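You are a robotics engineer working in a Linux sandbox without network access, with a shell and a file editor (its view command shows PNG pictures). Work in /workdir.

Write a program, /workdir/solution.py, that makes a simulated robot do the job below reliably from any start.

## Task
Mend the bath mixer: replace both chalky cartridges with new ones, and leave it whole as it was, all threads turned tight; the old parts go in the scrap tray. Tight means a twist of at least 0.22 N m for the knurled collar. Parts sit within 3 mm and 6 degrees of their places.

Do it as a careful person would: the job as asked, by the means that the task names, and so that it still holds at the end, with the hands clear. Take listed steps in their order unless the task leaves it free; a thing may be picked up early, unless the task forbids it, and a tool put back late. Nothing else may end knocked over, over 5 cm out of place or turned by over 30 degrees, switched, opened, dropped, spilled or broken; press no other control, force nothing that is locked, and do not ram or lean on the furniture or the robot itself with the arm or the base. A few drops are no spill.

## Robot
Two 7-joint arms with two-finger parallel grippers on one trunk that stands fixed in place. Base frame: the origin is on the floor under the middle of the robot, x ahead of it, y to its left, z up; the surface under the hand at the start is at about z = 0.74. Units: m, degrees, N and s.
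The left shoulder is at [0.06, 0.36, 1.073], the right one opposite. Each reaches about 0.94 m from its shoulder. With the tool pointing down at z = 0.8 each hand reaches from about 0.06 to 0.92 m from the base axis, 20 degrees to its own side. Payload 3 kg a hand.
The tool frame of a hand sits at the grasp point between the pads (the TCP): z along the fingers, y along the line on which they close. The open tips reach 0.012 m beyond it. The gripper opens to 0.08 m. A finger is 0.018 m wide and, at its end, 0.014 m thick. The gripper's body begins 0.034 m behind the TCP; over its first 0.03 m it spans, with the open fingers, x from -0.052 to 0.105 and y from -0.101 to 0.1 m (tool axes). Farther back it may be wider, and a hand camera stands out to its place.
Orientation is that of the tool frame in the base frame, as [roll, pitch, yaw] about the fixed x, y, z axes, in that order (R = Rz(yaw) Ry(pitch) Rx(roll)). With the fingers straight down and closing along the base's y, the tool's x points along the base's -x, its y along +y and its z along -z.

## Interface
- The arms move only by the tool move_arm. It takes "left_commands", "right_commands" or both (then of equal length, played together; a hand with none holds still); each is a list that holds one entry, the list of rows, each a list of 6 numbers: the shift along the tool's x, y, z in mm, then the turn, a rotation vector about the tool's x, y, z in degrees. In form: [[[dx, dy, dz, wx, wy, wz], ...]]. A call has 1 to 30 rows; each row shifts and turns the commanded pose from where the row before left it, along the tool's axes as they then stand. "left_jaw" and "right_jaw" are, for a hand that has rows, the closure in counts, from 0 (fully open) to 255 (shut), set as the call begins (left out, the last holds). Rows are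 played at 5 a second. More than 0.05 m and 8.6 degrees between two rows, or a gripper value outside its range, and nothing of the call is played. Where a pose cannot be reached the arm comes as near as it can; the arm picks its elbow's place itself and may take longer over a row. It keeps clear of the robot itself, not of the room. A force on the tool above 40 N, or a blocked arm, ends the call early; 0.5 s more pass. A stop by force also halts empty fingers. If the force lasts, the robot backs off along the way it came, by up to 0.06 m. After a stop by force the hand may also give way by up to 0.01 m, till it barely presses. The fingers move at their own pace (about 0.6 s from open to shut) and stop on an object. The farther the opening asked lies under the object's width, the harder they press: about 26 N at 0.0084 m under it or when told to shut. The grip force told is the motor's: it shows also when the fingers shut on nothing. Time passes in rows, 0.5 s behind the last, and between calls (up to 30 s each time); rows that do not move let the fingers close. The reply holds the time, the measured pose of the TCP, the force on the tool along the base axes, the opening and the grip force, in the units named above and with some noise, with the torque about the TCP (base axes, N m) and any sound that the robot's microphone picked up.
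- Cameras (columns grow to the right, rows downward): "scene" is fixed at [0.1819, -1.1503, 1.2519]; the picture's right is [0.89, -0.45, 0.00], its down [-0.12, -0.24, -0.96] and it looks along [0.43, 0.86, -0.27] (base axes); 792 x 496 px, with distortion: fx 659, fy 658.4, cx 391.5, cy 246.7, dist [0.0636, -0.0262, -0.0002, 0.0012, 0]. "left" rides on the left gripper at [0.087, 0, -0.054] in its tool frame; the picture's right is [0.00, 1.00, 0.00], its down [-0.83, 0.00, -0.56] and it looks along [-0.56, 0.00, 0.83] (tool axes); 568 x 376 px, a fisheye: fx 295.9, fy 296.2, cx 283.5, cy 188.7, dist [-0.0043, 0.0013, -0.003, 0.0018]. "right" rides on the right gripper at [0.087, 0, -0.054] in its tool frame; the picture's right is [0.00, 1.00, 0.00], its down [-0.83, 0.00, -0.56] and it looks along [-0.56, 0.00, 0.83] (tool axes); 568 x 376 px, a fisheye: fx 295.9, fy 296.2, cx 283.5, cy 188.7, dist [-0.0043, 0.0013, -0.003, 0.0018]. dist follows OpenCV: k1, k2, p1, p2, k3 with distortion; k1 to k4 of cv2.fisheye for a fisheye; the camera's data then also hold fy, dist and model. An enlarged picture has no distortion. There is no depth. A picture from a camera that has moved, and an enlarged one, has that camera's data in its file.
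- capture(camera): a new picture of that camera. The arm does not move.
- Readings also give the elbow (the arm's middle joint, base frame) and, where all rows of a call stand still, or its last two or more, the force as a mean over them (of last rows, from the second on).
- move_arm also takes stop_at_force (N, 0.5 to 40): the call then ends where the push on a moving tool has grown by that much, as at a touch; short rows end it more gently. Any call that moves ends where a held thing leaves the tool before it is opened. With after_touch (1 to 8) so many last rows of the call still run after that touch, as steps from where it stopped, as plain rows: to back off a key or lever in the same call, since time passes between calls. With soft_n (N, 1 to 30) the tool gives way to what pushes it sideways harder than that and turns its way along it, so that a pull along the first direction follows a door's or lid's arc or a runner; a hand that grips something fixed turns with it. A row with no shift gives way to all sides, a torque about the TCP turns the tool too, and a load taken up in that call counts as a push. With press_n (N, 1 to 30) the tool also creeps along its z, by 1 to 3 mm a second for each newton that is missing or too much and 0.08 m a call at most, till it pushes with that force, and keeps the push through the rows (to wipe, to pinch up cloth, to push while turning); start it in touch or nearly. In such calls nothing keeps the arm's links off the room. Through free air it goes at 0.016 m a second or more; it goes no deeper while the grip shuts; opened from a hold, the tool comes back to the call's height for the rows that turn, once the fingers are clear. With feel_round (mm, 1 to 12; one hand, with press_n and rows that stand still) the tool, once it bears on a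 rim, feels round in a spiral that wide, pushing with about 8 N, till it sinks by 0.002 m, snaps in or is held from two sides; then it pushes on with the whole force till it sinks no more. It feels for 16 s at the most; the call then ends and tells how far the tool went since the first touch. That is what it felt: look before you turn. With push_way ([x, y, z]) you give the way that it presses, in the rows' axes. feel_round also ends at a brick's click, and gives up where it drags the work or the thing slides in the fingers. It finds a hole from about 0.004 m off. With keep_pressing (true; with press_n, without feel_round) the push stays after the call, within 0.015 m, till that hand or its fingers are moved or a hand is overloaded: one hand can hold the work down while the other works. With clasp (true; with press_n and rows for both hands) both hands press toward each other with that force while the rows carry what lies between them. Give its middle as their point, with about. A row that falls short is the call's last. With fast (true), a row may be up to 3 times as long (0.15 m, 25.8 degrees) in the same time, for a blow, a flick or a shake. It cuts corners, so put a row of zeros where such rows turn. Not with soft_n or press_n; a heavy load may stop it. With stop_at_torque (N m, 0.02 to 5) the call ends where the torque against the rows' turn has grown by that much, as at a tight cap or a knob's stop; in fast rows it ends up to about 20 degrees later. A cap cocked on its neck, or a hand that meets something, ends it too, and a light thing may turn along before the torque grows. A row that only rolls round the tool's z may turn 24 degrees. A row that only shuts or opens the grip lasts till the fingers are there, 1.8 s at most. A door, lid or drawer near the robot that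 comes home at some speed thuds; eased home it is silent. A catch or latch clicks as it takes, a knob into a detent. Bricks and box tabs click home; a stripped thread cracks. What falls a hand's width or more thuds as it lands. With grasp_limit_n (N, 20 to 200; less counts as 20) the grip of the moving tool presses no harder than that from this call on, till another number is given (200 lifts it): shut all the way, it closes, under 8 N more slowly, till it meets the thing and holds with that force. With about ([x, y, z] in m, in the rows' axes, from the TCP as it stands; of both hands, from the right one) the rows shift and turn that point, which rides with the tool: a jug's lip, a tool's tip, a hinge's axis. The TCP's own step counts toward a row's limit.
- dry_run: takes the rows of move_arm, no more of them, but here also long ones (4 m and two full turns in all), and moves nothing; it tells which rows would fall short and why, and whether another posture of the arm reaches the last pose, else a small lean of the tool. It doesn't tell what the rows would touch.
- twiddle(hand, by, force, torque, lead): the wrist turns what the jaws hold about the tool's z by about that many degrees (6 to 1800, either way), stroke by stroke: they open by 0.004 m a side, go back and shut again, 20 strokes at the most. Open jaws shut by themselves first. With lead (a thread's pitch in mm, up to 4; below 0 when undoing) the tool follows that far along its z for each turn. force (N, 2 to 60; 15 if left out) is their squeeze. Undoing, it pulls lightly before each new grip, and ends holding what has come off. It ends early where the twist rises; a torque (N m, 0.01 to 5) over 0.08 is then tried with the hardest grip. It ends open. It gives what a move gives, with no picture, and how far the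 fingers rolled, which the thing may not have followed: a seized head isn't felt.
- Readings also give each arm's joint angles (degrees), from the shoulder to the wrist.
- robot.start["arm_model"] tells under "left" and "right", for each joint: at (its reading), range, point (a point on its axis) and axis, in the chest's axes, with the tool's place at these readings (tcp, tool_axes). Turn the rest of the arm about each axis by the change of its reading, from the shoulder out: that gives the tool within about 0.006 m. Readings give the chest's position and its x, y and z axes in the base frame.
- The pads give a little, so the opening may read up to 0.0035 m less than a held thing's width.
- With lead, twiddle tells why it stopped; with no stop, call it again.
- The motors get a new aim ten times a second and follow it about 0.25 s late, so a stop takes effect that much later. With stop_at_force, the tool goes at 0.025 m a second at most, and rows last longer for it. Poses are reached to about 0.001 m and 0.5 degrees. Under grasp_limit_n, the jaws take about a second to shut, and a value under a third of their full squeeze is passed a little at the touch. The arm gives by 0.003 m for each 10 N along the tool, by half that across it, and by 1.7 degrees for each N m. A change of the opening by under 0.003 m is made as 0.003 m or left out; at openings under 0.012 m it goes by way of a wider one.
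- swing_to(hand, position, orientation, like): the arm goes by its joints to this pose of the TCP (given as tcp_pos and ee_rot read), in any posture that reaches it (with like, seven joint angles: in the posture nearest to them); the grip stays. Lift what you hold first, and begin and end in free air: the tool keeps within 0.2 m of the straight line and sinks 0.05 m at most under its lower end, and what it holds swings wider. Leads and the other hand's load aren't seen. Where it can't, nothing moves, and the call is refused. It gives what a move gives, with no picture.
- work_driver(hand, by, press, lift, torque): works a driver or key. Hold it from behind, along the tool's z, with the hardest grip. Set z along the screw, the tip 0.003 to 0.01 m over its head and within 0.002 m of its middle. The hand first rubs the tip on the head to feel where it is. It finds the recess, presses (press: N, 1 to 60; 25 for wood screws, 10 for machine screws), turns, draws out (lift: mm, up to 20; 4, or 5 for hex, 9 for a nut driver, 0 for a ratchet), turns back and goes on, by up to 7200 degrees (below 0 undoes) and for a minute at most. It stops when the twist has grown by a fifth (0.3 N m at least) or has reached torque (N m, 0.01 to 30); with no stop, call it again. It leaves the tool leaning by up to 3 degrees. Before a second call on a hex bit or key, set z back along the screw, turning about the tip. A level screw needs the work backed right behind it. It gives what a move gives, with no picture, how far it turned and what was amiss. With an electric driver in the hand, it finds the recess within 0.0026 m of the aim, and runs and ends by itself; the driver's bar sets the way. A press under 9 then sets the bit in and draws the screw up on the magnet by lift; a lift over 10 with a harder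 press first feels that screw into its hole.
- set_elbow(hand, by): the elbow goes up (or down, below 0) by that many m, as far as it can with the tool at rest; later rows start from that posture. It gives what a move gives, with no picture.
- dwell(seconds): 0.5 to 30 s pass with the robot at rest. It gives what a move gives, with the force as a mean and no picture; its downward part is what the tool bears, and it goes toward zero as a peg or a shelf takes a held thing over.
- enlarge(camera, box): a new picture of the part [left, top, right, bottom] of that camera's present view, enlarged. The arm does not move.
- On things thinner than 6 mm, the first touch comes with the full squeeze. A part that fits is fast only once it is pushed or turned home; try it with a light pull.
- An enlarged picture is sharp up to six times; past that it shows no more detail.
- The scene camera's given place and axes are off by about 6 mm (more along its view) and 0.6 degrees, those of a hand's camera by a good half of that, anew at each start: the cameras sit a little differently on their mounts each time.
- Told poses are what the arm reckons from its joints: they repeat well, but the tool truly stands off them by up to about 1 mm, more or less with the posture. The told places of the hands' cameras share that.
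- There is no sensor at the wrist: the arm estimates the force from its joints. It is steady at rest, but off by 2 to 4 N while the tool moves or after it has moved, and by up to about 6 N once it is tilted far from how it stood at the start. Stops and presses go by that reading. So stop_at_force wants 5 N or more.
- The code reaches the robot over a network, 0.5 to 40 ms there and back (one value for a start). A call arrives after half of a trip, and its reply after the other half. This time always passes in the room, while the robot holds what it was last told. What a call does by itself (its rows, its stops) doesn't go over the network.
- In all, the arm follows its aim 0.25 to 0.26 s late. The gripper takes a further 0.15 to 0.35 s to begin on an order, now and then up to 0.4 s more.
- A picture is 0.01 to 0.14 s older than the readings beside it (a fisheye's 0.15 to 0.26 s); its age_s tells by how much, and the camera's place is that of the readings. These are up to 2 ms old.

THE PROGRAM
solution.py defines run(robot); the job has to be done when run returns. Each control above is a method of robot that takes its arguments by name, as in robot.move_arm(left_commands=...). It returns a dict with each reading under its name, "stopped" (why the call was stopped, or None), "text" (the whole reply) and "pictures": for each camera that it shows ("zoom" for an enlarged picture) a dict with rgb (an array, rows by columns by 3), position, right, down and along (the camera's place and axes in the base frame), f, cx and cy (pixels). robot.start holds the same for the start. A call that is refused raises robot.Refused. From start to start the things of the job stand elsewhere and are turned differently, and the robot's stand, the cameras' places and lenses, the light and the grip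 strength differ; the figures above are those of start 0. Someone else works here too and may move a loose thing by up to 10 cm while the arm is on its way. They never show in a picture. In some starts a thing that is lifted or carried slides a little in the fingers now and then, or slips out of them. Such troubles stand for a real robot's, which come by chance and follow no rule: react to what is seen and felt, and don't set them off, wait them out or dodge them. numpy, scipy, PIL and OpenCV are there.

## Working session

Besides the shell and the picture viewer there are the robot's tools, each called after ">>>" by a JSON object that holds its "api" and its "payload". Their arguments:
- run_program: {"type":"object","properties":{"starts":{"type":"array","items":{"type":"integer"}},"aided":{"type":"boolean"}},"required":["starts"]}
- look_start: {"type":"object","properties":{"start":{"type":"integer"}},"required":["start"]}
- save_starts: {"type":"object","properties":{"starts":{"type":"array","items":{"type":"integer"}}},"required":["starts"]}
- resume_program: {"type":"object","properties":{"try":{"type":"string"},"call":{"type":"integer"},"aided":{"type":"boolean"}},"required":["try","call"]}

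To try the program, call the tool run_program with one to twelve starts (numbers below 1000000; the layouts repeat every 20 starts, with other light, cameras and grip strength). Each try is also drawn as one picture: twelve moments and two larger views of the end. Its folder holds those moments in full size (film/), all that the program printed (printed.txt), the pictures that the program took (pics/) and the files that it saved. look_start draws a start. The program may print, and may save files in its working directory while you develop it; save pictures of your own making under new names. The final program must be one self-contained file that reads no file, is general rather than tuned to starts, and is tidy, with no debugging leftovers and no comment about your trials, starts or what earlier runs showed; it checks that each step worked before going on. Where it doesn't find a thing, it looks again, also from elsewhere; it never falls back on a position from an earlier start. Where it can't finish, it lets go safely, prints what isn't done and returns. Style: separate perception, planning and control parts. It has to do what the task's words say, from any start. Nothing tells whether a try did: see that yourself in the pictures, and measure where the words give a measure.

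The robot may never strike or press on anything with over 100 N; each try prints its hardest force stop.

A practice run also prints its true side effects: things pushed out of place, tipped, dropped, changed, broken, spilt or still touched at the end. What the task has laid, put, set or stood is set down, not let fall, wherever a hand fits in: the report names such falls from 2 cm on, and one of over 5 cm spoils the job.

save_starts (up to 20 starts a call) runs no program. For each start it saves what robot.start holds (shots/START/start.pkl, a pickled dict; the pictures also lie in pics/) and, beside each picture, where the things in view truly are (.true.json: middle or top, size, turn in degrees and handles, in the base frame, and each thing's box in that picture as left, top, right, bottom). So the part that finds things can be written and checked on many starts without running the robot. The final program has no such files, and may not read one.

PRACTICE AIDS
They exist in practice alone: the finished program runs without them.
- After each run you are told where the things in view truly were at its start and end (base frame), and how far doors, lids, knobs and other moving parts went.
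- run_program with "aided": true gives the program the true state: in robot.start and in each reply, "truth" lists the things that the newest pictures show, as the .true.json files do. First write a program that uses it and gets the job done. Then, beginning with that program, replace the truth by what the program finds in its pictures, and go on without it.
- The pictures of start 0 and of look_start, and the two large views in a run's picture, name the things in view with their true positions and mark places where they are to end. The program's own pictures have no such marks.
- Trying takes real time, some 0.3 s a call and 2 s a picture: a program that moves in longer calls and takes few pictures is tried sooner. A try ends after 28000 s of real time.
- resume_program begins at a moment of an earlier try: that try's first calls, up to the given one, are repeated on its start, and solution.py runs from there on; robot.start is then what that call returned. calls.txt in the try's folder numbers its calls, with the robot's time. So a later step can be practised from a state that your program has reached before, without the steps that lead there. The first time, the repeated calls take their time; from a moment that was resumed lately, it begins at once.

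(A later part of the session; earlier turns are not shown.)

```bash
cd /workdir && cat src/30_world.py
```

```text
# ======================================================================================================
# Perception: what stands where
# ======================================================================================================

TABLE_HEIGHT = 0.74
WORK_AREA = np.array([[0.25, -0.53], [1.02, 0.56]])


def red(tones):
    return (tones[..., 0] > 0.35) & (tones[..., 1] > -0.5)


def blue(tones):
    return tones[..., 1] - tones[..., 0] > 0.35


def brass(tones):
    return tones[..., 1] < -0.75


def chalky(tones):
    return tones[..., 1] > -0.4


def wooden(tones):
    return (tones[..., 1] < -0.22) & (tones[..., 1] > -0.75)


def black(tones):
    return (tones[..., 2] < np.log(85)) & (np.abs(tones[..., 1]) < 0.3)


def any_colour(tones):
    return np.ones(tones.shape[:-1], bool)


def in_work_area(points):
    return ((points[..., :2] > WORK_AREA[0]) & (points[..., :2] < WORK_AREA[1])).all(axis=-1)


@dataclass(eq=False)
class Thing:
    """A thing, and where it is thought to be: on the table, or with a holder (a tap, the tray, a hand)."""
    name: str
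    kind: Kind
    tint: object = any_colour
    holder: object = None
    local: np.ndarray = None
    lost: bool = True
    rested: np.ndarray = None    # its last pose out of a hand

    @property
    def place(self):
        return self.local if self.holder is None else self.holder.place @ self.local

    @property
    def body(self):
        return Body(self.kind.solids, self.place)

    @property
    def middle(self):
        return apply(self.place, UP * self.kind.height / 2)

    @property
    def tilt(self):
        return angle_between(self.place[:3, 2], UP)

    @property
    def lying(self):
        return 20 < self.tilt < 160

    def note(self, place, holder=None):
        self.local = place if holder is None else inverse(holder.place) @ place
        self.holder, self.lost = holder, False
        if not isinstance(holder, Hand):
            self.rested = place


@dataclass(eq=False)
class Tap(Thing):
    """One side of the mixer, with the parts that it came with and the cartridge that it is to get."""
    old: Thing = None
    collar: Thing = None
    handle: Thing = None
    new: Thing = None
    handle_turn: float = 0.0
    tight: bool = False

    def bears(self, part, highest=None):
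        """Whether the part sits straight on this tap, at its seat or at least no higher than that."""
        if part is None or part.lost or part.holder is not self:
            return False
        twist = wrap(heading(part.local[:3, 0]) - self.handle_turn, part.kind.period) if part.kind.period else 0
        return part.local[2, 3] < (highest or part.kind.seat + 2 * MM) and part.tilt < 4 and abs(twist) < 4


class World:
    """All that is known of the table and the things on it."""

    def __init__(self):
        self.table = TABLE_HEIGHT
        self.mixer = self.leaflet = None
        self.strays = []
        self.tray, self.block = Thing("scrap tray", TRAYS, black), Thing("spares block", BLOCKS, wooden)
        self.spares = [Thing("new cartridge", CARTRIDGES, brass) for _ in range(2)]
        self.taps = [Tap(f"{name} tap", PILLARS, old=Thing(f"old {name} cartridge", CARTRIDGES, chalky),
                         collar=Thing(f"{name} collar", COLLARS), handle=Thing(f"{name} handle", HANDLES, tint))
                     for name, tint in (("hot", red), ("cold", blue))]
        self.parts = self.spares + [part for tap in self.taps for part in (tap.old, tap.collar, tap.handle)]
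        self.things = [self.tray, self.block, *self.parts, *self.taps]

    def place_mixer(self, place):
        """Notes the mixer, whole, at that pose."""
        self.mixer = place
        for tap, side in zip(self.taps, (1, -1)):
            tap.note(place @ pose((0, side * TAP_SPACING / 2, 0)))
            for part in (tap.old, tap.collar, tap.handle):
                part.note(lifted(tap.place, part.kind.seat), tap)

    def lose(self, thing):
        """Keeps only where the thing was last."""
        thing.note(thing.place)
        thing.lost = True

    def faults(self):
        """What is not yet as it should be."""
        for tap in self.taps:
            if tap.old.lost or tap.old.holder is not self.tray:
                yield f"The {tap.old.name} is not in the scrap tray."
            for name, part in (("new cartridge", tap.new), ("collar", tap.collar), ("handle", tap.handle)):
                if not tap.bears(part):
                    yield f"The {tap.name} has no {name} in its place."
            if not tap.tight:
                yield f"The {tap.collar.name} has not been tightened."

    def held_by(self, holder):
        return [part for part in self.parts if part.holder is holder and not part.lost]

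    def stack(self, tap):
        """The tap's pillar and the parts on it, as solids."""
        return (*PILLAR, *(Body(part.kind.solids, part.local) for part in self.held_by(tap)))

    def top(self, tap):
        return Body(self.stack(tap), tap.place).skin()[:, 2].max()

    def loose(self):
        return [thing for thing in self.things if thing not in self.taps and (thing.lost or thing.holder in (None, self.tray))]

    def bodies(self, but=()):
        """All that stands on the table or on the mixer."""
        fixtures = (BOARD, self.mixer), (PIPES, self.mixer), (LEAFLET + LEAFLET_STAND, self.leaflet)
        fixed = [Body(solids, place) for solids, place in fixtures if place is not None]
        return fixed + [thing.body for thing in self.things
                        if not thing.lost and thing not in but and not isinstance(thing.holder, Hand)]

    def surfaces(self, but=()):
        """The things on which a part may come to rest, each with the height at which it does and its colour."""
        board = [] if self.mixer is None else [(Body(BOARD, self.mixer), 20 * MM, wooden)]
        others = (self.tray, TRAY_FLOOR), (self.block, BLOCKS.height)
        return board + [(thing.body, height, thing.tint) for thing, height in others
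                        if not thing.lost and thing not in but]

    def floor(self, position, but=()):
        """The point under that position at which a part would come to rest."""
        position = np.array([*position[:2], self.table])
        heights = [height for body, height, _ in self.surfaces(but) if body.distance(position + UP * MM) < 0]
        return position + UP * max(heights, default=0)


class Camera:
    """A hand's camera."""

    def __init__(self, robot, side, tool):
        self.robot, self.side = robot, side
        self.lens = View(robot.start["pictures"][side])
        self.in_tool = inverse(tool) @ self.lens.told
        self.mount = np.eye(4)
        self.table_tone = None

    def wide(self):
        return View(self.robot.capture(camera=self.side)["pictures"][self.side], self.mount)

    def close(self, tool, points, margin):
        """An enlarged picture of the points and of `margin` metres round them."""
        camera = tool @ self.in_tool @ self.mount
        pixels = np.clip(self.lens.project(points, camera), 0, self.lens.size)
        spare = margin / np.linalg.norm(points.mean(axis=0) - camera[:3, 3]) * self.lens.focal[0]
        half = np.clip(np.ptp(pixels, axis=0).max() / 2 + spare, self.lens.size[0] / 12, self.lens.size[1] / 2 - 1)
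        middle = np.clip((pixels.min(axis=0) + pixels.max(axis=0)) / 2, half, self.lens.size - half)
        box = [int(edge) for edge in (*(middle - half), *(middle + half))]
        return View(self.robot.enlarge(camera=self.side, box=box)["pictures"]["zoom"], self.mount)

    def calibrate(self, sightings, table):
        """Works out the camera's mount, and the true pose of a tap, from views of it from several sides."""
        marks = np.array([[0, 0, 60], [0, 0, 95], [0, 0, 130]]) * MM
        start = np.r_[np.mean([place[:2, 3] for _, place in sightings], axis=0), table]

        def misfit(values):
            mount, foot = nudge(values[:6]), start + values[6:] * MM
            errors = [(apply(inverse(view.told @ mount), foot + marks) - apply(inverse(view.place) @ place, marks)) / (0.8 * MM)
                      for view, place in sightings]
            return np.r_[np.ravel(errors), values[:3] / 3.0, values[3:6] / 0.3, values[8] / 0.8]

        values = least_squares(misfit, np.zeros(9), loss="soft_l1").x
        self.mount = nudge(values[:6])
        return start + values[6:] * MM

    def not_table(self, view, world):
        """Two masks of a wide picture: the work area, and the pixels in it that have not the table's colour."""
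        area = in_work_area(view.on_level(view.pixels, world.table))
        area &= (view.rays(view.pixels) @ view.place[:3, 2] > np.cos(np.radians(58)))
        if self.table_tone is None:
            self.table_tone = np.median(view.tones[area], axis=0)
        off = view.tones - self.table_tone
        return area, area & ((np.hypot(off[..., 0], off[..., 1]) > 0.12) | (off[..., 2] < -0.85))


def blobs(view, mask, height):
    """The middles, at that height, and the areas of the mask's patches that have a sharp edge."""
    mask = cv2.morphologyEx(mask.astype(np.uint8), cv2.MORPH_OPEN, disc(1))
    count, labels, stats, centres = cv2.connectedComponentsWithStats(mask)
    rim = mask > cv2.erode(mask, disc(1))
    sharp = cv2.dilate((np.hypot(*view.slopes).max(axis=-1) > 2 * FAINT_EDGE).astype(np.uint8), disc(1)) > 0
    sharpness = np.bincount(labels[rim & sharp], minlength=count) / np.maximum(np.bincount(labels[rim], minlength=count), 1)
    middles = view.on_level(centres[1:], height)
    return [(middle, area * view.pixel_size(middle) ** 2)
            for middle, area, share in zip(middles, stats[1:, cv2.CC_STAT_AREA], sharpness[1:]) if share > 0.4]


class Sight:
    """Finds things with the hands' cameras, and keeps the world up to date.  It moves nothing."""

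    def __init__(self, world):
        self.world = world
        self.hunches = {}    # for lost things, where the last look showed something like them

    def blockers(self, hand, but=()):
        held = [part.body for part in self.world.held_by(hand) if part not in but]
        return [Body(jaws(hand.width), hand.place), *held, *self.world.bodies(but)]

    @staticmethod
    def has_its_colour(view, thing, place, blockers):
        if not thing.kind.marks:
            return True
        marks = Body(thing.kind.marks, place).skin(3 * MM)
        marks = marks[view.shows(view.project(marks))]
        marks = marks[unhidden(marks, view.eye, Body(thing.kind.solids, place), blockers)]
        return len(marks) < 10 or thing.tint(view.sample(view.tones, view.project(marks))).mean() > 0.5

    def find_mixer(self, hand, view):
        """Looks for a red cap with a blue one at the taps' spacing, and checks the whole shape there."""
        world, height = self.world, HANDLES.seat + HANDLES.height
        blueness = cv2.GaussianBlur(view.tones[..., 1] - view.tones[..., 0], (0, 0), 2)
        yaws, candidates = np.arange(0, 360, 2), []
        for cap, area in blobs(view, red(view.tones), world.table + height):
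            if in_work_area(cap) and 100e-6 < area < 900e-6:
                places = [pose(cap - UP * height, turn("z", yaw)) @ pose((0, -TAP_SPACING / 2, 0)) for yaw in yaws]
                others = view.project([apply(place, (0, -TAP_SPACING / 2, height)) for place in places])
                merits = view.sample(blueness, others) * view.shows(others)
                candidates.append((merits.max() + min(area / 400e-6, 1), places[merits.argmax()]))
        whole = (*BOARD, *PIPES, *(Body(kind.solids, pose((0, side * TAP_SPACING / 2, kind.seat)))
                           for side in (1, -1) for kind in (PILLARS, COLLARS, HANDLES)))
        for _, place in sorted(candidates, key=lambda candidate: -candidate[0])[:3]:
            close = hand.camera.close(hand.place, Body(whole, place).skin(20 * MM), 15 * MM)
            sighting = fit(close, whole, [spun(place, yaw) for yaw in (-6, -3, 0, 3, 6)], (14, 14, 0), (5, 5, 3, 0.3, 0.3, 3),
                           self.blockers(hand))
            if sighting.good:
                return world.place_mixer(pose([*sighting.place[:2, 3], world.table], turn("z", heading(sighting.place[:3, 0]))))

    def find_leaflet(self, hand, view):
        """Looks for a large white patch with a straight front edge of the leaflet's width."""
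        world = self.world
        white = hand.camera.not_table(view, world)[1] & chalky(view.tones) & ~black(view.tones)
        white &= ~view.silhouette(self.blockers(hand), 3)
        white = cv2.morphologyEx(white.astype(np.uint8), cv2.MORPH_OPEN, disc(2))
        _, labels, stats, _ = cv2.connectedComponentsWithStats(white)
        areas = stats[:, cv2.CC_STAT_AREA] * (np.arange(len(stats)) > 0)
        if areas.max() < 500:
            return
        patch = view.on_level(view.pixels[areas[labels] > 0.15 * areas.max()], world.table)
        hull = cv2.approxPolyDP(cv2.convexHull(patch[:, :2].astype(np.float32)), 0.01, True)[:, 0]
        guesses = []
        for start, end in zip(hull, np.roll(hull, -1, axis=0)):
            place = pose([*(start + end) / 2, world.table], turn("z", heading(end - start) + 90))
            if np.linalg.norm(end - start) > 0.25 and apply(inverse(place), view.eye)[0] < 0:
                guesses += [spun(place, yaw) @ pose((0, shift, 0)) for yaw in (-2, 0, 2) for shift in (-0.05, 0, 0.05)]
        if guesses:
            sighting = fit(view, LEAFLET, guesses, (25, 25, 0), (8, 8, 1, 0.2, 0.5, 2), self.blockers(hand))
            world.leaflet = sighting.place if sighting.good else None

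    def recognise(self, hand, thing, spot):
        """The best that an enlarged picture shows of the thing near that spot: standing, lying or leaning."""
        world, kind = self.world, thing.kind
        floor = world.floor(spot, [thing])
        view = hand.camera.close(hand.place, Body(kind.solids, kind.resting(floor)).skin(), 35 * MM)
        blockers = [body for body in self.blockers(hand, [thing]) if body.solids is not TRAY]
        cases = [(floor, (0,), 0.5)] + [(floor, kind.falls, 4)] * bool(kind.falls)
        near = [body for body in world.bodies([thing]) if body.distance(floor + UP * 10 * MM) < 30 * MM]
        if kind.falls and near:
            cases += [(floor * [1, 1, 0] + UP * world.table, (22, 45, 67, 112, 135, 157), 9)]
        best = Sighting(None, 0.0)
        for ground, tilts, doubt in cases:
            guesses = [kind.resting(ground, yaw, tilt) for tilt in tilts
                       for yaw in (range(0, 360, 12) if tilt % 180 else np.arange(0, kind.period or 1, 7.5))]
            sighting = fit(view, kind.solids, guesses, (22, 22, 0), (4, 4, max(1.5, doubt / 2), doubt, doubt, 5), blockers)
            if sighting.support > best.support and self.has_its_colour(view, thing, sighting.place, blockers):
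                best = sighting
            if best.support > 0.62:
                break
        return best

    def note_resting(self, thing, place):
        """Notes the thing at that pose, but square on what it rests on if it is nearly so."""
        tray = self.world.tray
        if abs(place[2, 2]) > np.cos(np.radians(3)):
            place = pose(place[:3, 3], turn_onto(place[:3, 2], UP * np.sign(place[2, 2])) @ place[:3, :3])
        thing.note(place)
        gap = thing.body.skin()[:, 2].min() - self.world.floor(thing.middle, [thing])[2]
        in_tray = thing is not tray and not tray.lost and tray.body.distance(np.r_[thing.middle[:2], tray.middle[2]]) < -5 * MM
        thing.note(lifted(place, -gap if abs(gap) < 6 * MM else 0.0), tray if in_tray else None)

    def take_stock(self, hand):
        """Compares a wide picture with the world, and looks closer where they differ."""
        world, view, self.hunches = self.world, hand.camera.wide(), {}
        if world.mixer is None:
            self.find_mixer(hand, view)
        if world.mixer is None:
            return
        if world.leaflet is None:
            self.find_leaflet(hand, view)
        area, covered = hand.camera.not_table(view, world)

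        def in_sight(but=()):
            return area & ~view.silhouette(self.blockers(hand, but), 5)

        def strange():
            return [(spot, size) for spot, size in blobs(view, covered & in_sight(), world.table + 0.02) if size > 150e-6]

        for thing in world.loose():
            free = in_sight([thing, *world.held_by(thing)])
            if not thing.lost:
                own = view.silhouette([thing.body])
                framed = view.shows(view.project(thing.body.skin(20 * MM))).all()
                gone = framed and (own & free).sum() > 0.6 * own.sum() > 0 and covered[own & free].mean() < 0.2
                if not gone and not any(level_distance(spot, thing.middle) < 0.17 for spot, _ in strange()):
                    continue
                thing.lost = gone
            self.search(hand, view, thing, covered, free)
        world.strays = [stray for stray in world.strays if not (view.silhouette([stray]) & in_sight()).any()]
        world.strays += [Body(STRAY, pose([*spot[:2], world.table])) for spot, _ in strange()]

    def search(self, hand, view, thing, covered, free):
        """Tries the patches of a wide picture that could be the thing, nearest to its last place first."""
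        world, kind = self.world, thing.kind
        masks = [(covered & free, 0.0)]
        if thing.lost and thing in world.parts:
            upon = [body for body in self.blockers(hand) if not any(body.solids is flat for flat in (BOARD, TRAY, BLOCK))]
            clear = covered & ~view.silhouette(upon, 3)
            masks += [(clear & view.silhouette([body], 5) & ~tint(view.tones), height)
                      for body, height, tint in world.surfaces()]
        size = np.prod(np.sort(np.ptp(Body(kind.solids, np.eye(4)).skin(), axis=0))[1:])
        tinted = True if kind is HANDLES else thing.tint(view.tones)
        spots = [spot for mask, height in masks for spot, extent in blobs(view, mask & tinted, world.table + height + kind.height / 3)
                 if 0.05 * size < extent < 2.5 * size]
        if thing.local is not None:
            spots.sort(key=lambda spot: level_distance(spot, thing.middle))
        best, tried = Sighting(None, 0.0), []
        for spot in spots:
            if best.support < 0.55 and len(tried) < (4 if thing.lost else 2) and all(level_distance(spot, other) > 0.015 for other in tried):
                tried.append(spot)
                best = max(best, self.recognise(hand, thing, spot), key=lambda sighting: sighting.support)
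        if best.good:
            self.note_resting(thing, best.place)
        elif thing.lost and best.support > 0.27:
            self.hunches[thing] = apply(best.place, UP * kind.height / 2)

    def fit_tap(self, hand, view, tap, reach=(5, 5, 0)):
        world = self.world
        guess = pose([*tap.place[:2, 3], world.table], tap.place[:3, :3])
        return fit(view, world.stack(tap), [guess], reach, (3, 3, 0.8 + reach[2] / 3, 0.3, 0.3, 3),
                   self.blockers(hand, [tap, *world.held_by(tap)]), pivot=lifted(guess, COLLARS.entry))

    def note_tap(self, tap, sighting):
        tap.note(pose(apply(sighting.place, UP * COLLARS.entry) - UP * COLLARS.entry, tap.place[:3, :3]))

    def check(self, hand, thing):
        """Whether an enlarged picture shows the thing about where it is thought to be; notes just where."""
        if thing.holder in self.world.taps:
            return self.check_on_tap(hand, thing, thing.holder)
        view = hand.camera.close(hand.place, thing.body.skin(), 20 * MM)
        blockers = [body for body in self.blockers(hand, [thing, *self.world.held_by(thing)]) if body.solids is not TRAY]
        level = abs(wrap(thing.tilt, 180)) < 3
        turns = (-12, -6, 0, 6, 12) if thing.kind.period or not level else (0,)
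        guesses = [swivelled(thing.place, thing.middle, yaw) for yaw in turns]
        doubt = (3, 3, 0.8, 0.4, 0.4, 4) if level else (3, 3, 1.5, 4, 4, 4)
        sighting = fit(view, thing.kind.solids, guesses, (12, 12, 0), doubt, blockers)
        found = sighting.good and self.has_its_colour(view, thing, sighting.place, blockers)
        if found:
            self.note_resting(thing, sighting.place)
        return found

    def check_on_tap(self, hand, part, tap):
        """Whether an enlarged picture shows the part on the tap; notes at what height."""
        guess = part.local if part.holder is tap else pose(UP * (part.kind.rest + 10 * MM), turn("z", tap.handle_turn))
        points = Body((*self.world.stack(tap), Body(part.kind.solids, guess)), tap.place).skin()
        view = hand.camera.close(hand.place, points[points[:, 2] > tap.place[2, 3] + 50 * MM], 8 * MM)
        sighting = self.fit_tap(hand, view, tap)
        if sighting.good:
            self.note_tap(tap, sighting)
        blockers = self.blockers(hand, [part])
        centred = tap.place @ pose(UP * guess[2, 3], turn("z", heading(guess[:3, 0])))
        guesses = [spun(centred, yaw) for yaw in (np.arange(-45, 45, 7.5) if part.kind.period else [0])]
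        sighting = fit(view, part.kind.solids, guesses, (0, 0, 12), (0.3, 0.3, 2, 1, 1, 4), blockers)
        if sighting.support < 0.55:
            middle = apply(centred, UP * part.kind.height / 2)
            guesses = [pose(middle, turn("yz", (tilt, way)) @ turn("z", -way)) @ shifted(guess, -middle)
                       for guess in guesses[::3] for tilt in (6, 16, 28) for way in range(0, 360, 45)]
            askew = fit(view, part.kind.solids, guesses, (8, 8, 20), (2, 2, 2, 5, 5, 5), blockers)
            sighting = askew if askew.support > sighting.support + 0.05 else sighting
        found = sighting.good and self.has_its_colour(view, part, sighting.place, blockers)
        if found:
            part.note(sighting.place, tap)
        return found

    def check_grip(self, hand, part, tap=None):
        """Whether the part shows in the fingers; notes how it sits there, and where the tap under it is."""
        points = part.body.skin()
        if tap is not None:
            points = np.vstack([points, lifted(tap.place, 55 * MM)[:3, 3] + lattice([-0.02, 0.02], [-0.02, 0.02], [0])])
        view = hand.camera.close(hand.place, points, 8 * MM)
        blockers = self.blockers(hand, [part])
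        rotation = turn_onto(part.local[:3, 2], part.local[:3, 2] * [1, 0, 1]) @ part.local[:3, :3]
        centred = pose(part.local[:3, 3] * [1, 0, 1], rotation)
        sighting = Sighting(None, 0.0)
        for pitches, reach in (((0,), (3, 1.2, 3)), (range(-48, 49, 6), (14, 0, 22))):
            if sighting.support < 0.55:
                guesses = [hand.place @ pose(rotation=turn("y", pitch)) @ centred for pitch in pitches]
                other = fit(view, part.kind.solids, guesses, reach, (3, 0.7, 3, 1, 4, 4), blockers, pivot=hand.place)
                sighting = other if other.support > sighting.support + 0.03 else sighting
        if sighting.support < 0.35:
            return False
        part.note(sighting.place, hand)
        if tap is not None:
            sighting = self.fit_tap(hand, view, tap)
            if sighting.good:
                self.note_tap(tap, sighting)
        return True
```

```bash
cd /workdir && cat src/40_planning.py
```

```text
# ======================================================================================================
# Planning: which hand takes a part how, and where it goes
# ======================================================================================================

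DOWN = turn("y", 180)      # the tool pointing down, with its camera on the robot's side
SPARE_OPENING = 24 * MM    # how much wider than a part the jaws open,
TIGHT_OPENING = 10 * MM    # and how much where there is little room
CARRY_HEIGHT = 38 * MM     # of a load over the table
FREE_HEIGHT = 0.16         # of an empty hand over the table
MEETING = np.array([0.45, 0.0, 0.0])    # over this point one hand passes a part to the other
MARGIN = 3 * MM            # the least gap that a hand keeps
DRAG = 45 * MM             # how far a part is drawn out of a corner at one go
LEANS = (0, -12, 12, -24, 24, -34, 36, 48)
FINGERTIPS = ((0.0, (-14, 14)), (0.08, (40, 54)), (0.08, (-54, -40)))    # an opening, and the tip's span in mm


def tool_pose(position, yaw=0.0, lean=0.0):
    """The tool pointing down; a lean above 0 lifts its camera."""
    return pose(position, turn("z", yaw) @ DOWN @ turn("y", lean))


def cheapest_first(options, surcharge):
    """The options, each given after its cost, by that cost plus a surcharge that is worked out as late as may be."""
    heap = [(cost, index, False, option) for index, (cost, option) in enumerate(options) if cost < np.inf]
    heapq.heapify(heap)
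    while heap:
        cost, index, settled, option = heapq.heappop(heap)
        if settled:
            yield option
        elif (extra := surcharge(option)) < np.inf:
            heapq.heappush(heap, (cost + extra, index, True, option))


class Reach:
    """What an arm can reach, going by its model."""

    def __init__(self, start, side):
        model = start["arm_model"][side]
        points, tool = np.array(model["point"]), np.array(model["tool_axes"]).T
        self.shoulder = start["chest position"] + points[1] @ np.array(start["chest axes"])
        self.length = np.linalg.norm(points[3] - points[1]) + np.linalg.norm(points[5] - points[3])
        wrist = (points[5] - model["tcp"]) @ tool
        self.wrist_back, self.wrist_aside = -wrist[2], np.hypot(*wrist[:2])
        self.mid_roll, self.roll_sense = np.mean(model["range"][6]), np.sign(model["axis"][6] @ tool[:, 2])
        self.easy_yaw = heading((tool @ DOWN.T)[:, 0]) + (self.mid_roll - model["at"][6]) * model["axis"][6][2]

    def wrist(self, tool):
        flange = apply(tool, (0, 0, -self.wrist_back))
        inward = self.shoulder - flange
        return flange + unit(inward - tool[:3, 2] * (inward @ tool[:3, 2])) * self.wrist_aside

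    def split(self, tool):
        """The tool's yaw, within the turn that the wrist can make, and its lean as a rotation vector."""
        lean = unit(np.cross(-UP, tool[:3, 2])) * angle_between(-UP, tool[:3, 2])
        yaw = heading((nudge([0, 0, 0, *-lean])[:3, :3] @ tool[:3, :3] @ DOWN.T)[:, 0])
        return self.easy_yaw + wrap(yaw - self.easy_yaw), lean

    def strain(self, tool, yaw=0.0):
        """How awkward a pose is for the arm, or infinity; `yaw` is the tool's turn that suits best."""
        slack = self.length - np.linalg.norm(self.wrist(tool) - self.shoulder)
        own_yaw, lean = self.split(tool)
        if slack < 0.008 or abs(own_yaw - self.easy_yaw) > 150:
            return np.inf
        return max(0.0, 0.03 - slack) / 0.01 + abs(own_yaw - yaw) / 90 + np.linalg.norm(lean) / 8

    def way(self, start, end, step, turn_step):
        """Poses from one to the other, with the wrist turning the way that it can."""
        (first_yaw, first_lean), (last_yaw, last_lean) = self.split(start), self.split(end)
        turning = abs(last_yaw - first_yaw) + np.linalg.norm(last_lean - first_lean)
        count = int(np.ceil(max(np.linalg.norm(end[:3, 3] - start[:3, 3]) / step, turning / turn_step, 1)))
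        states = np.linspace([*start[:3, 3], first_yaw, *first_lean], [*end[:3, 3], last_yaw, *last_lean], count + 1)
        return [pose(state[:3], nudge([0, 0, 0, *state[4:]])[:3, :3] @ turn("z", state[3]) @ DOWN) for state in states[1:]]


class Relief:
    """The heights of some bodies as seen from straight above, on a map of small cells."""
    CELL, CORNER, SIZE = MARGIN / 2, np.array([0.15, -0.66]), (660, 880)

    def __init__(self, bodies):
        bodies = [Body(HOLLOW_TRAY, body.place) if body.solids is TRAY else body for body in bodies]
        points = np.vstack([np.zeros((1, 3)), *(body.skin(MARGIN) for body in bodies)])
        self.layers = [np.zeros(self.SIZE, np.float32)]
        np.maximum.at(self.layers[0], self.cells(points), points[:, 2])

    def cells(self, points):
        return tuple(np.clip((points[:, :2] - self.CORNER) / self.CELL, 0, np.subtract(self.SIZE, 1)).astype(int).T)

    def rise(self, points, margins=1):
        """How far the points have to rise to keep that many margins from the bodies."""
        while len(self.layers) <= margins:
            self.layers.append(cv2.dilate(self.layers[-1], disc(2)) + np.float32(MARGIN))
        return float((self.layers[margins][self.cells(points)] - points[:, 2]).max())


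@functools.cache
def hand_skin(opening_mm):
    return np.vstack([Body(jaws(opening_mm * MM), np.eye(4)).skin(), Body(WRIST, np.eye(4)).skin(10 * MM)])


@dataclass(eq=False)
class Goal:
    """Where a part is to be set down."""
    places: list
    holder: Thing = None
    keyed: bool = False        # whether its turn about its axis matters
    most_lean: float = 56.0    # of the tool
    tips: tuple = ()           # the angles by which the part may be tipped when it is let go


@dataclass
class Hold:
    """A way of taking a part."""
    hand: "Hand"
    tool: np.ndarray
    grasp: Grasp               # None if the fingers just take it as it comes
    opening: float
    drag: np.ndarray = None    # if it is not gripped at all: the way that a fingertip draws it


class Planner:
    def __init__(self, world):
        self.world = world
        self.failed = []    # the tool poses of holds that did not work out

    def relief(self, but=()):
        return Relief(self.world.bodies(but) + self.world.strays)

    def with_tap(self, part, holder):
        """The part and, if it is on a tap or meant for one, the tap and all that is on it."""
        return [part, holder, *self.world.held_by(holder)] if holder in self.world.taps else [part]

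    @staticmethod
    def hull(hand, tool, opening):
        """Points on the outside of the hand and of its wrist."""
        joint = Body(JOINT, pose(hand.reach.wrist(tool)))
        return np.vstack([apply(tool, hand_skin(round(opening / MM))), joint.skin(10 * MM)])

    def crowding(self, hand, tool, opening, relief):
        """How tight it is for the hand to come straight down to that pose, from 0 on, or infinity."""
        hull = self.hull(hand, tool, opening)
        if hull[:, 2].min() < self.world.table + MARGIN or relief.rise(hull) > 0:
            return np.inf
        return 1.5 * sum(relief.rise(hull, margins) > 0 for margins in (2, 3, 4))

    def is_free(self, hand, tool):
        """Whether the open hand has reach and room at that pose."""
        return hand.reach.strain(tool) < np.inf and self.relief().rise(self.hull(hand, tool, FULL_OPENING), 4) < 0

    def lookout(self, hand, spot, yaw, lean, distance):
        """The pose from which the hand's camera looks at that spot of the table, if the hand can take it."""
        target = np.array([*spot[:2], self.world.table])
        tool = tool_pose((0, 0, 0), yaw, lean)
        tool = shifted(tool, target - apply(tool @ hand.camera.in_tool, UP * distance))
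        return tool if self.is_free(hand, tool) else None

    def clear_of_floor(self, tool, opening, part):
        """The tool pose, lifted if need be so that the fingers keep off what the part rests on."""
        floor = min(self.world.floor(part.middle)[2], part.body.skin()[:, 2].min())
        tips = apply(tool, lattice([-9.5 * MM, 9.5 * MM], np.array([-1, 1]) * (opening / 2 + 14 * MM), [12 * MM]))
        return lifted(tool, max(0.0, floor + MARGIN + 0.5 * MM - tips[:, 2].min()))

    def misgiving(self, tool):
        return 6 * sum(np.abs(tool - other)[:3, :3].max() < 0.35 and np.abs(tool - other)[:3, 3].max() < 0.015
                       for other in self.failed)

    def holds(self, hand, part):
        """The ways in which the hand can take the part squarely, the best first."""
        place, kind, options = part.place, part.kind, []
        on_tap = part.holder in self.world.taps
        screwed = on_tap and kind is COLLARS and not part.lying
        if kind.period:
            closings = [(spun(place, 45 + 90 * quarter)[:3, 1], 0) for quarter in range(4)]
        elif part.lying:
            across = unit(np.cross(place[:3, 2], UP))
            closings = [(turn("z", side + off) @ across, abs(off) / 4) for side in (0, 180) for off in (0, -15, 15)]
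        else:
            closings = [(turn("z", angle)[:, 1], 0) for angle in range(0, 360, 15)]
        grasps = kind.grasps[:1] if on_tap else kind.low_grasps * part.lying + kind.grasps
        leans = (0,) if screwed else (0, -6, 6, -12, 12, -20, 20, -30, 30, 40, 50)
        for (rank, grasp), (closing, skew), lean in itertools.product(enumerate(grasps), closings, leans):
            if abs(closing[2]) < 0.4:
                tool = backed(tool_pose(apply(place, UP * grasp.height), heading(closing) - 90, lean), grasp.beyond)
                tool = self.clear_of_floor(tool, grasp.width, part)
                cost = hand.reach.strain(tool, hand.reach.easy_yaw * screwed) + 5 * rank + skew + self.misgiving(tool)
                options += [(cost + extra, Hold(hand, tool, grasp, grasp.width + spare))
                            for spare, extra in ((SPARE_OPENING, 0), (TIGHT_OPENING, 4))]
        relief = self.relief(self.with_tap(part, part.holder))
        return cheapest_first(options, lambda hold: self.crowding(hand, hold.tool, hold.opening, relief))

    def grabs(self, hand, part):
        """Any ways in which the fingers can get round a part that lies in a tight spot, the best first."""
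        own, relief = Relief([part.body]), Relief(self.world.bodies([part]))
        skin, options = part.body.skin(2 * MM), []
        heights = [part.kind.height / 2, *(height for height in part.kind.ends if part.lying)]
        centres = [apply(part.place, UP * height) for height in heights]
        for centre, skew, lean, roll in itertools.product(centres, range(0, 360, 15), LEANS, (0, -9, 9, -18, 18)):
            tool = tool_pose(centre, heading(part.place[:3, 2]) + skew, lean) @ pose(rotation=turn("x", roll))
            local = apply(inverse(tool), skin)
            between = local[np.abs(local[:, 0]) < 15 * MM, 1]
            least = np.ptp(between) + TIGHT_OPENING
            cost = hand.reach.strain(tool) + 3 * bool(skew % 90 and part.lying) + self.misgiving(tool)
            if least > FULL_OPENING or cost == np.inf:
                continue
            for opening, aside in ((least, 0), *itertools.product([(least + FULL_OPENING) / 2, FULL_OPENING], (-1, 1))):
                shift = (between.min() + between.max() + aside * (opening - least)) / 2
                moved = self.clear_of_floor(tool @ pose((0, shift, 0)), opening, part)
                if abs((inverse(moved) @ [*centre, 1])[2]) < 9 * MM:
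                    options.append((cost + (opening - least) / 0.015, Hold(hand, moved, None, opening)))

        def crowding(hold):
            if own.rise(self.hull(hand, hold.tool, hold.opening)) > 0:
                return np.inf
            return max(self.crowding(hand, hold.tool, opening, relief) for opening in np.linspace(hold.opening, 0.02, 3))

        return cheapest_first(options, crowding)

    def drags(self, hand, part):
        """The ways in which a fingertip on top of the part can draw it toward the open, the best first."""
        others, skin = self.world.bodies([part]), part.body.skin(2 * MM)
        relief, top = Relief(others), skin[skin[:, 2] > skin[:, 2].max() - MM].mean(axis=0)
        ways = np.array([turn("z", angle)[:, 0] * DRAG for angle in range(0, 360, 20)])

        def room(points):
            return np.min([body.distance(points) for body in others], axis=0)

        gains = room(part.middle + ways) - room(part.middle) - 0.3 * ways[:, 0]
        ways = [(gain, way) for gain, way in zip(gains, ways)
                if gain > 5 * MM and room(np.linspace(skin, skin + way, 4)[1:]).min() > -2 * MM]
        options = []
        for (opening, pad), yaw, lean, roll in itertools.product(FINGERTIPS, range(0, 360, 15), LEANS, (0, -12, 12)):
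            tool = tool_pose((0, 0, 0), yaw, lean) @ pose(rotation=turn("x", roll))
            tips = apply(tool, lattice([-9.5, 9.5], pad, [12]) * MM)
            tool = shifted(tool, top - tips[tips[:, 2] < tips[:, 2].min() + MM].mean(axis=0))
            cost = self.crowding(hand, tool, opening, relief) + self.misgiving(tool)
            if cost < np.inf:
                options += [(cost + hand.reach.strain(tool) - gain / (5 * MM), Hold(hand, tool, None, opening, way))
                            for gain, way in ways]
        return cheapest_first(options, lambda hold: sum(
            self.crowding(hand, shifted(hold.tool, share * hold.drag), hold.opening, relief) for share in (0.5, 1)))

    def is_blocked(self, hold, part):
        """Whether a known thing stands where the hand is to go."""
        bodies = self.world.bodies(self.with_tap(part, part.holder))
        return Relief(bodies).rise(self.hull(hold.hand, hold.tool, hold.opening), 0) > 0

    @staticmethod
    def follow(tool, part, before):
        """The tool pose that was meant for the part at the pose `before`, moved along with it."""
        if part.kind.period:
            yaw = heading((part.place[:3, :3] @ before[:3, :3].T)[:, 0])
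        else:
            yaw = wrap(heading(part.place[:3, 2]) - heading(before[:3, 2])) if part.lying else 0.0
        return swivelled(shifted(tool, part.middle - apply(before, UP * part.kind.height / 2)), part.middle, yaw)

    def puts(self, hand, part, grip, width, goal):
        """The poses at which the hand can set the part down, the best first; `grip` is its pose in the tool."""
        kind, options, on_tap = part.kind, [], goal.holder in self.world.taps
        firm = abs(inverse(grip)[2, 3] - kind.grasps[0].height - kind.grasps[0].beyond) < 6 * MM
        spins, tips = range(0, 360, 90 if goal.keyed else 15), (0, *goal.tips, *np.negative(goal.tips))
        for (rank, level), spin, tip in itertools.product(enumerate(goal.places), spins, tips):
            middle = apply(level, UP * kind.height / 2)
            place = swivelled(level, middle, spin)
            if tip:
                place = swivelled(place, middle, tip, (place @ inverse(grip))[:3, 1])
                place = lifted(place, level[2, 3] - Body(kind.solids, place).skin()[:, 2].min())
            tool = place @ inverse(grip)
            if angle_between(tool[:3, 2], -UP) <= goal.most_lean and (firm or not on_tap):
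                cost = hand.reach.strain(tool) + 0.3 * rank + 3 * (goal.keyed and spin != 0) + abs(tip) / 2
                options.append((cost, place))
        relief = self.relief(self.with_tap(part, goal.holder))

        def crowding(place):
            if not on_tap and not self.has_room(part, place, goal.holder):
                return np.inf
            return self.crowding(hand, place @ inverse(grip), width + SPARE_OPENING, relief)

        return cheapest_first(options, crowding)

    @staticmethod
    def takes(taker, part, grip, width):
        """The ways in which the other hand can take the part out of a hand, in that hand's tool frame."""
        options, giver = [], Body(jaws(width + SPARE_OPENING) + WRIST, np.eye(4))
        spins = heading(inverse(grip)[:3, 1]) + np.arange(0, 360, part.kind.period or 30)
        for (rank, grasp), spin, lean in itertools.product(enumerate(part.kind.grasps), spins, (0, -12, 12, -25, 25)):
            tool = grip @ backed(tool_pose(UP * grasp.height, spin, lean), grasp.beyond)
            options.append((5 * rank + abs(lean) / 4, Hold(taker, tool, grasp, grasp.width + SPARE_OPENING)))

        def crowding(hold):
            skin = Body(jaws(hold.opening), hold.tool).skin(), Body(WRIST, hold.tool).skin(10 * MM)
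            shifts = 0, -0.02 * hold.tool[:3, 2], -0.05 * hold.tool[:3, 2], 0.02 * UP, 0.05 * UP
            gap = min(giver.distance(np.vstack(skin) + shift).min() for shift in shifts)
            return np.inf if gap < 4 * MM else max(0.0, 8 * MM - gap) / MM

        return cheapest_first(options, crowding)

    def meetings(self, giver, part, grip, width, taker):
        """Poses at which a hand can hold out its part, each with the hold that the other takes, the best first."""
        relief, toward = self.relief(), unit((taker.reach.shoulder - giver.reach.shoulder) * [0, 1, 0])
        options = []
        for rank, hold in enumerate(itertools.islice(self.takes(taker, part, grip, width), 4)):
            for roll in range(0, 360, 15):
                tool = pose(MEETING + UP * self.world.table, turn("y", roll) @ turn_onto(UP - hold.tool[:3, 2], toward))
                hulls = [self.hull(giver, tool, width + SPARE_OPENING), Body(part.kind.solids, tool @ grip).skin()]
                hulls += [self.hull(taker, backed(tool @ hold.tool, back), hold.opening) for back in (0, 0.06, 0.12)]
                lift = self.lift(np.vstack(hulls), relief, CARRY_HEIGHT)
                tool = lifted(tool, lift + 0.01)
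                strain = sum(hand.reach.strain(place, hand.reach.easy_yaw) for hand, place in ((giver, tool), (taker, tool @ hold.tool)))
                options.append((strain + 0.3 * rank + lift / 0.03, (tool, Hold(taker, tool @ hold.tool, hold.grasp, hold.opening))))
        return cheapest_first(options, lambda option: 0)

    @staticmethod
    def set_at(part, spot, upright):
        """The part's pose on a level surface at that spot: upright, or as it last lay."""
        if upright or angle_between(part.rested[:3, 2], UP) < 20:
            return pose(spot)
        place = pose(-part.rested[:3, 2] * part.kind.height / 2, part.rested[:3, :3])
        return shifted(place, spot - UP * Body(part.kind.solids, place).skin()[:, 2].min())

    def on_table(self, part, near, hands, upright=True):
        """Free spots of the table, near a point, that all these hands reach with ease."""
        spots = lattice(np.arange(0.36, 0.72, 0.02), np.arange(-0.44, 0.45, 0.02), [self.world.table])
        room = np.min([body.distance(spots + UP * height) for body in self.world.bodies([part]) + self.world.strays
                       for height in (0.01, 0.05)], axis=0)
        costs = np.linalg.norm((spots - near)[:, :2], axis=1) + 5 * np.maximum(0.09 - room, 0) + np.where(room < 0.05, np.inf, 0)
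        for hand in hands:
            distance = np.linalg.norm((spots - hand.reach.shoulder)[:, :2], axis=1)
            costs[(distance > hand.reach.length - 0.02) | (distance < 0.36)] = np.inf
        chosen = []
        while len(chosen) < 6 and costs.min() < np.inf:
            chosen.append(spots[costs.argmin()])
            costs[np.linalg.norm(spots - chosen[-1], axis=1) < 0.05] = np.inf
        if not chosen:
            raise Trouble(f"the table has no room for the {part.name}")
        return Goal([self.set_at(part, spot, upright) for spot in chosen], tips=part.kind.settles * upright)

    def in_tray(self, part):
        """Spots well inside the tray, as far from what is in it as may be."""
        tray = self.world.tray
        spots = apply(tray.place, lattice([-0.024, 0, 0.024], [-0.024, 0, 0.024], [TRAY_FLOOR]))
        others = [other.body.distance(spots + UP * 0.01) for other in self.world.held_by(tray) if other is not part]
        room = np.min(others, axis=0) if others else 0.06 - np.abs(np.linalg.norm(spots - tray.middle, axis=1) - 0.026)
        return Goal([self.set_at(part, spot, False) for spot in spots[np.argsort(-room)]], tray, most_lean=35)

    def has_room(self, part, place, tray):
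        """Whether the part would stand free at that pose, and well inside the tray if it is meant for that."""
        skin = Body(part.kind.solids, place).skin()
        if tray is not None and (tray.lost or np.abs(apply(inverse(tray.place), skin)[:, :2]).max() > 0.05):
            return False
        return all(body.distance(skin).min() > 4 * MM for body in self.world.bodies([part, tray]) + self.world.strays)

    @staticmethod
    def on_tap(part, tap):
        place = lifted(spun(tap.place, tap.handle_turn), part.kind.rest)
        return Goal([place], tap, keyed=bool(part.kind.period), most_lean=14)

    def lift(self, points, relief, least):
        """How far the points have to rise to keep well over the relief, and `least` over the table."""
        return max(relief.rise(points, 4), self.world.table + least - points[:, 2].min())

    def over_the_top(self, hand, way, relief):
        """The poses of a way, lifted into one arch over all that stands under it; a load is kept low."""
        load = [Body(part.kind.solids, part.local).skin() for part in self.world.held_by(hand)]
        opening, least = (hand.width, CARRY_HEIGHT) if load else (FULL_OPENING, FREE_HEIGHT)
        straight = np.array([tool[2, 3] for tool in way])
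        heights = straight + [self.lift(np.vstack([self.hull(hand, tool, opening), *(apply(tool, skin) for skin in load)]),
                                        relief, least) for tool in way]
        heights = np.max([heights, np.r_[heights[1:], 0], np.r_[0, heights[:-1]]], axis=0)
        kept = [0, -1] if load else slice(None)
        heights[kept] = np.maximum(heights, straight)[kept]
        heights = np.minimum(np.maximum.accumulate(heights), np.maximum.accumulate(heights[::-1])[::-1])
        return [lifted(tool, rise) for tool, rise in zip(way, heights - straight)]

    def routes(self, hand, target):
        """Ways from over the hand to over the target, the best first: a load goes round things rather than over them."""
        relief, start, reach = self.relief(), hand.place, hand.reach
        straight = [start, *reach.way(start, target, 0.015, 8)]
        ways = [straight]
        if self.world.held_by(hand) and level_distance(start[:3, 3], target[:3, 3]) > 0.1:
            for offset in lattice([-0.18, -0.12, -0.06, 0], [-0.12, -0.06, 0, 0.06, 0.12], [0]):
                corner = shifted(straight[len(straight) // 2], offset)
                if offset.any() and reach.strain(corner) < np.inf:
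                    ways.append([start, *reach.way(start, corner, 0.015, 8), *reach.way(corner, target, 0.015, 8)])
        routes = [self.over_the_top(hand, way, relief) for way in ways]
        lowest = min(tool[2, 3] for route in routes for tool in route)

        def hazard(route):
            points = np.array([tool[:3, 3] for tool in route])
            return np.linalg.norm(np.diff(points[:, :2], axis=0), axis=1) @ (points[1:, 2] - lowest + 0.015)

        hazards = [hazard(route) for route in routes]
        return [routes[index] for index in np.argsort(hazards)[:4] if hazards[index] < 0.9 * hazards[0]] + routes[:1]
```

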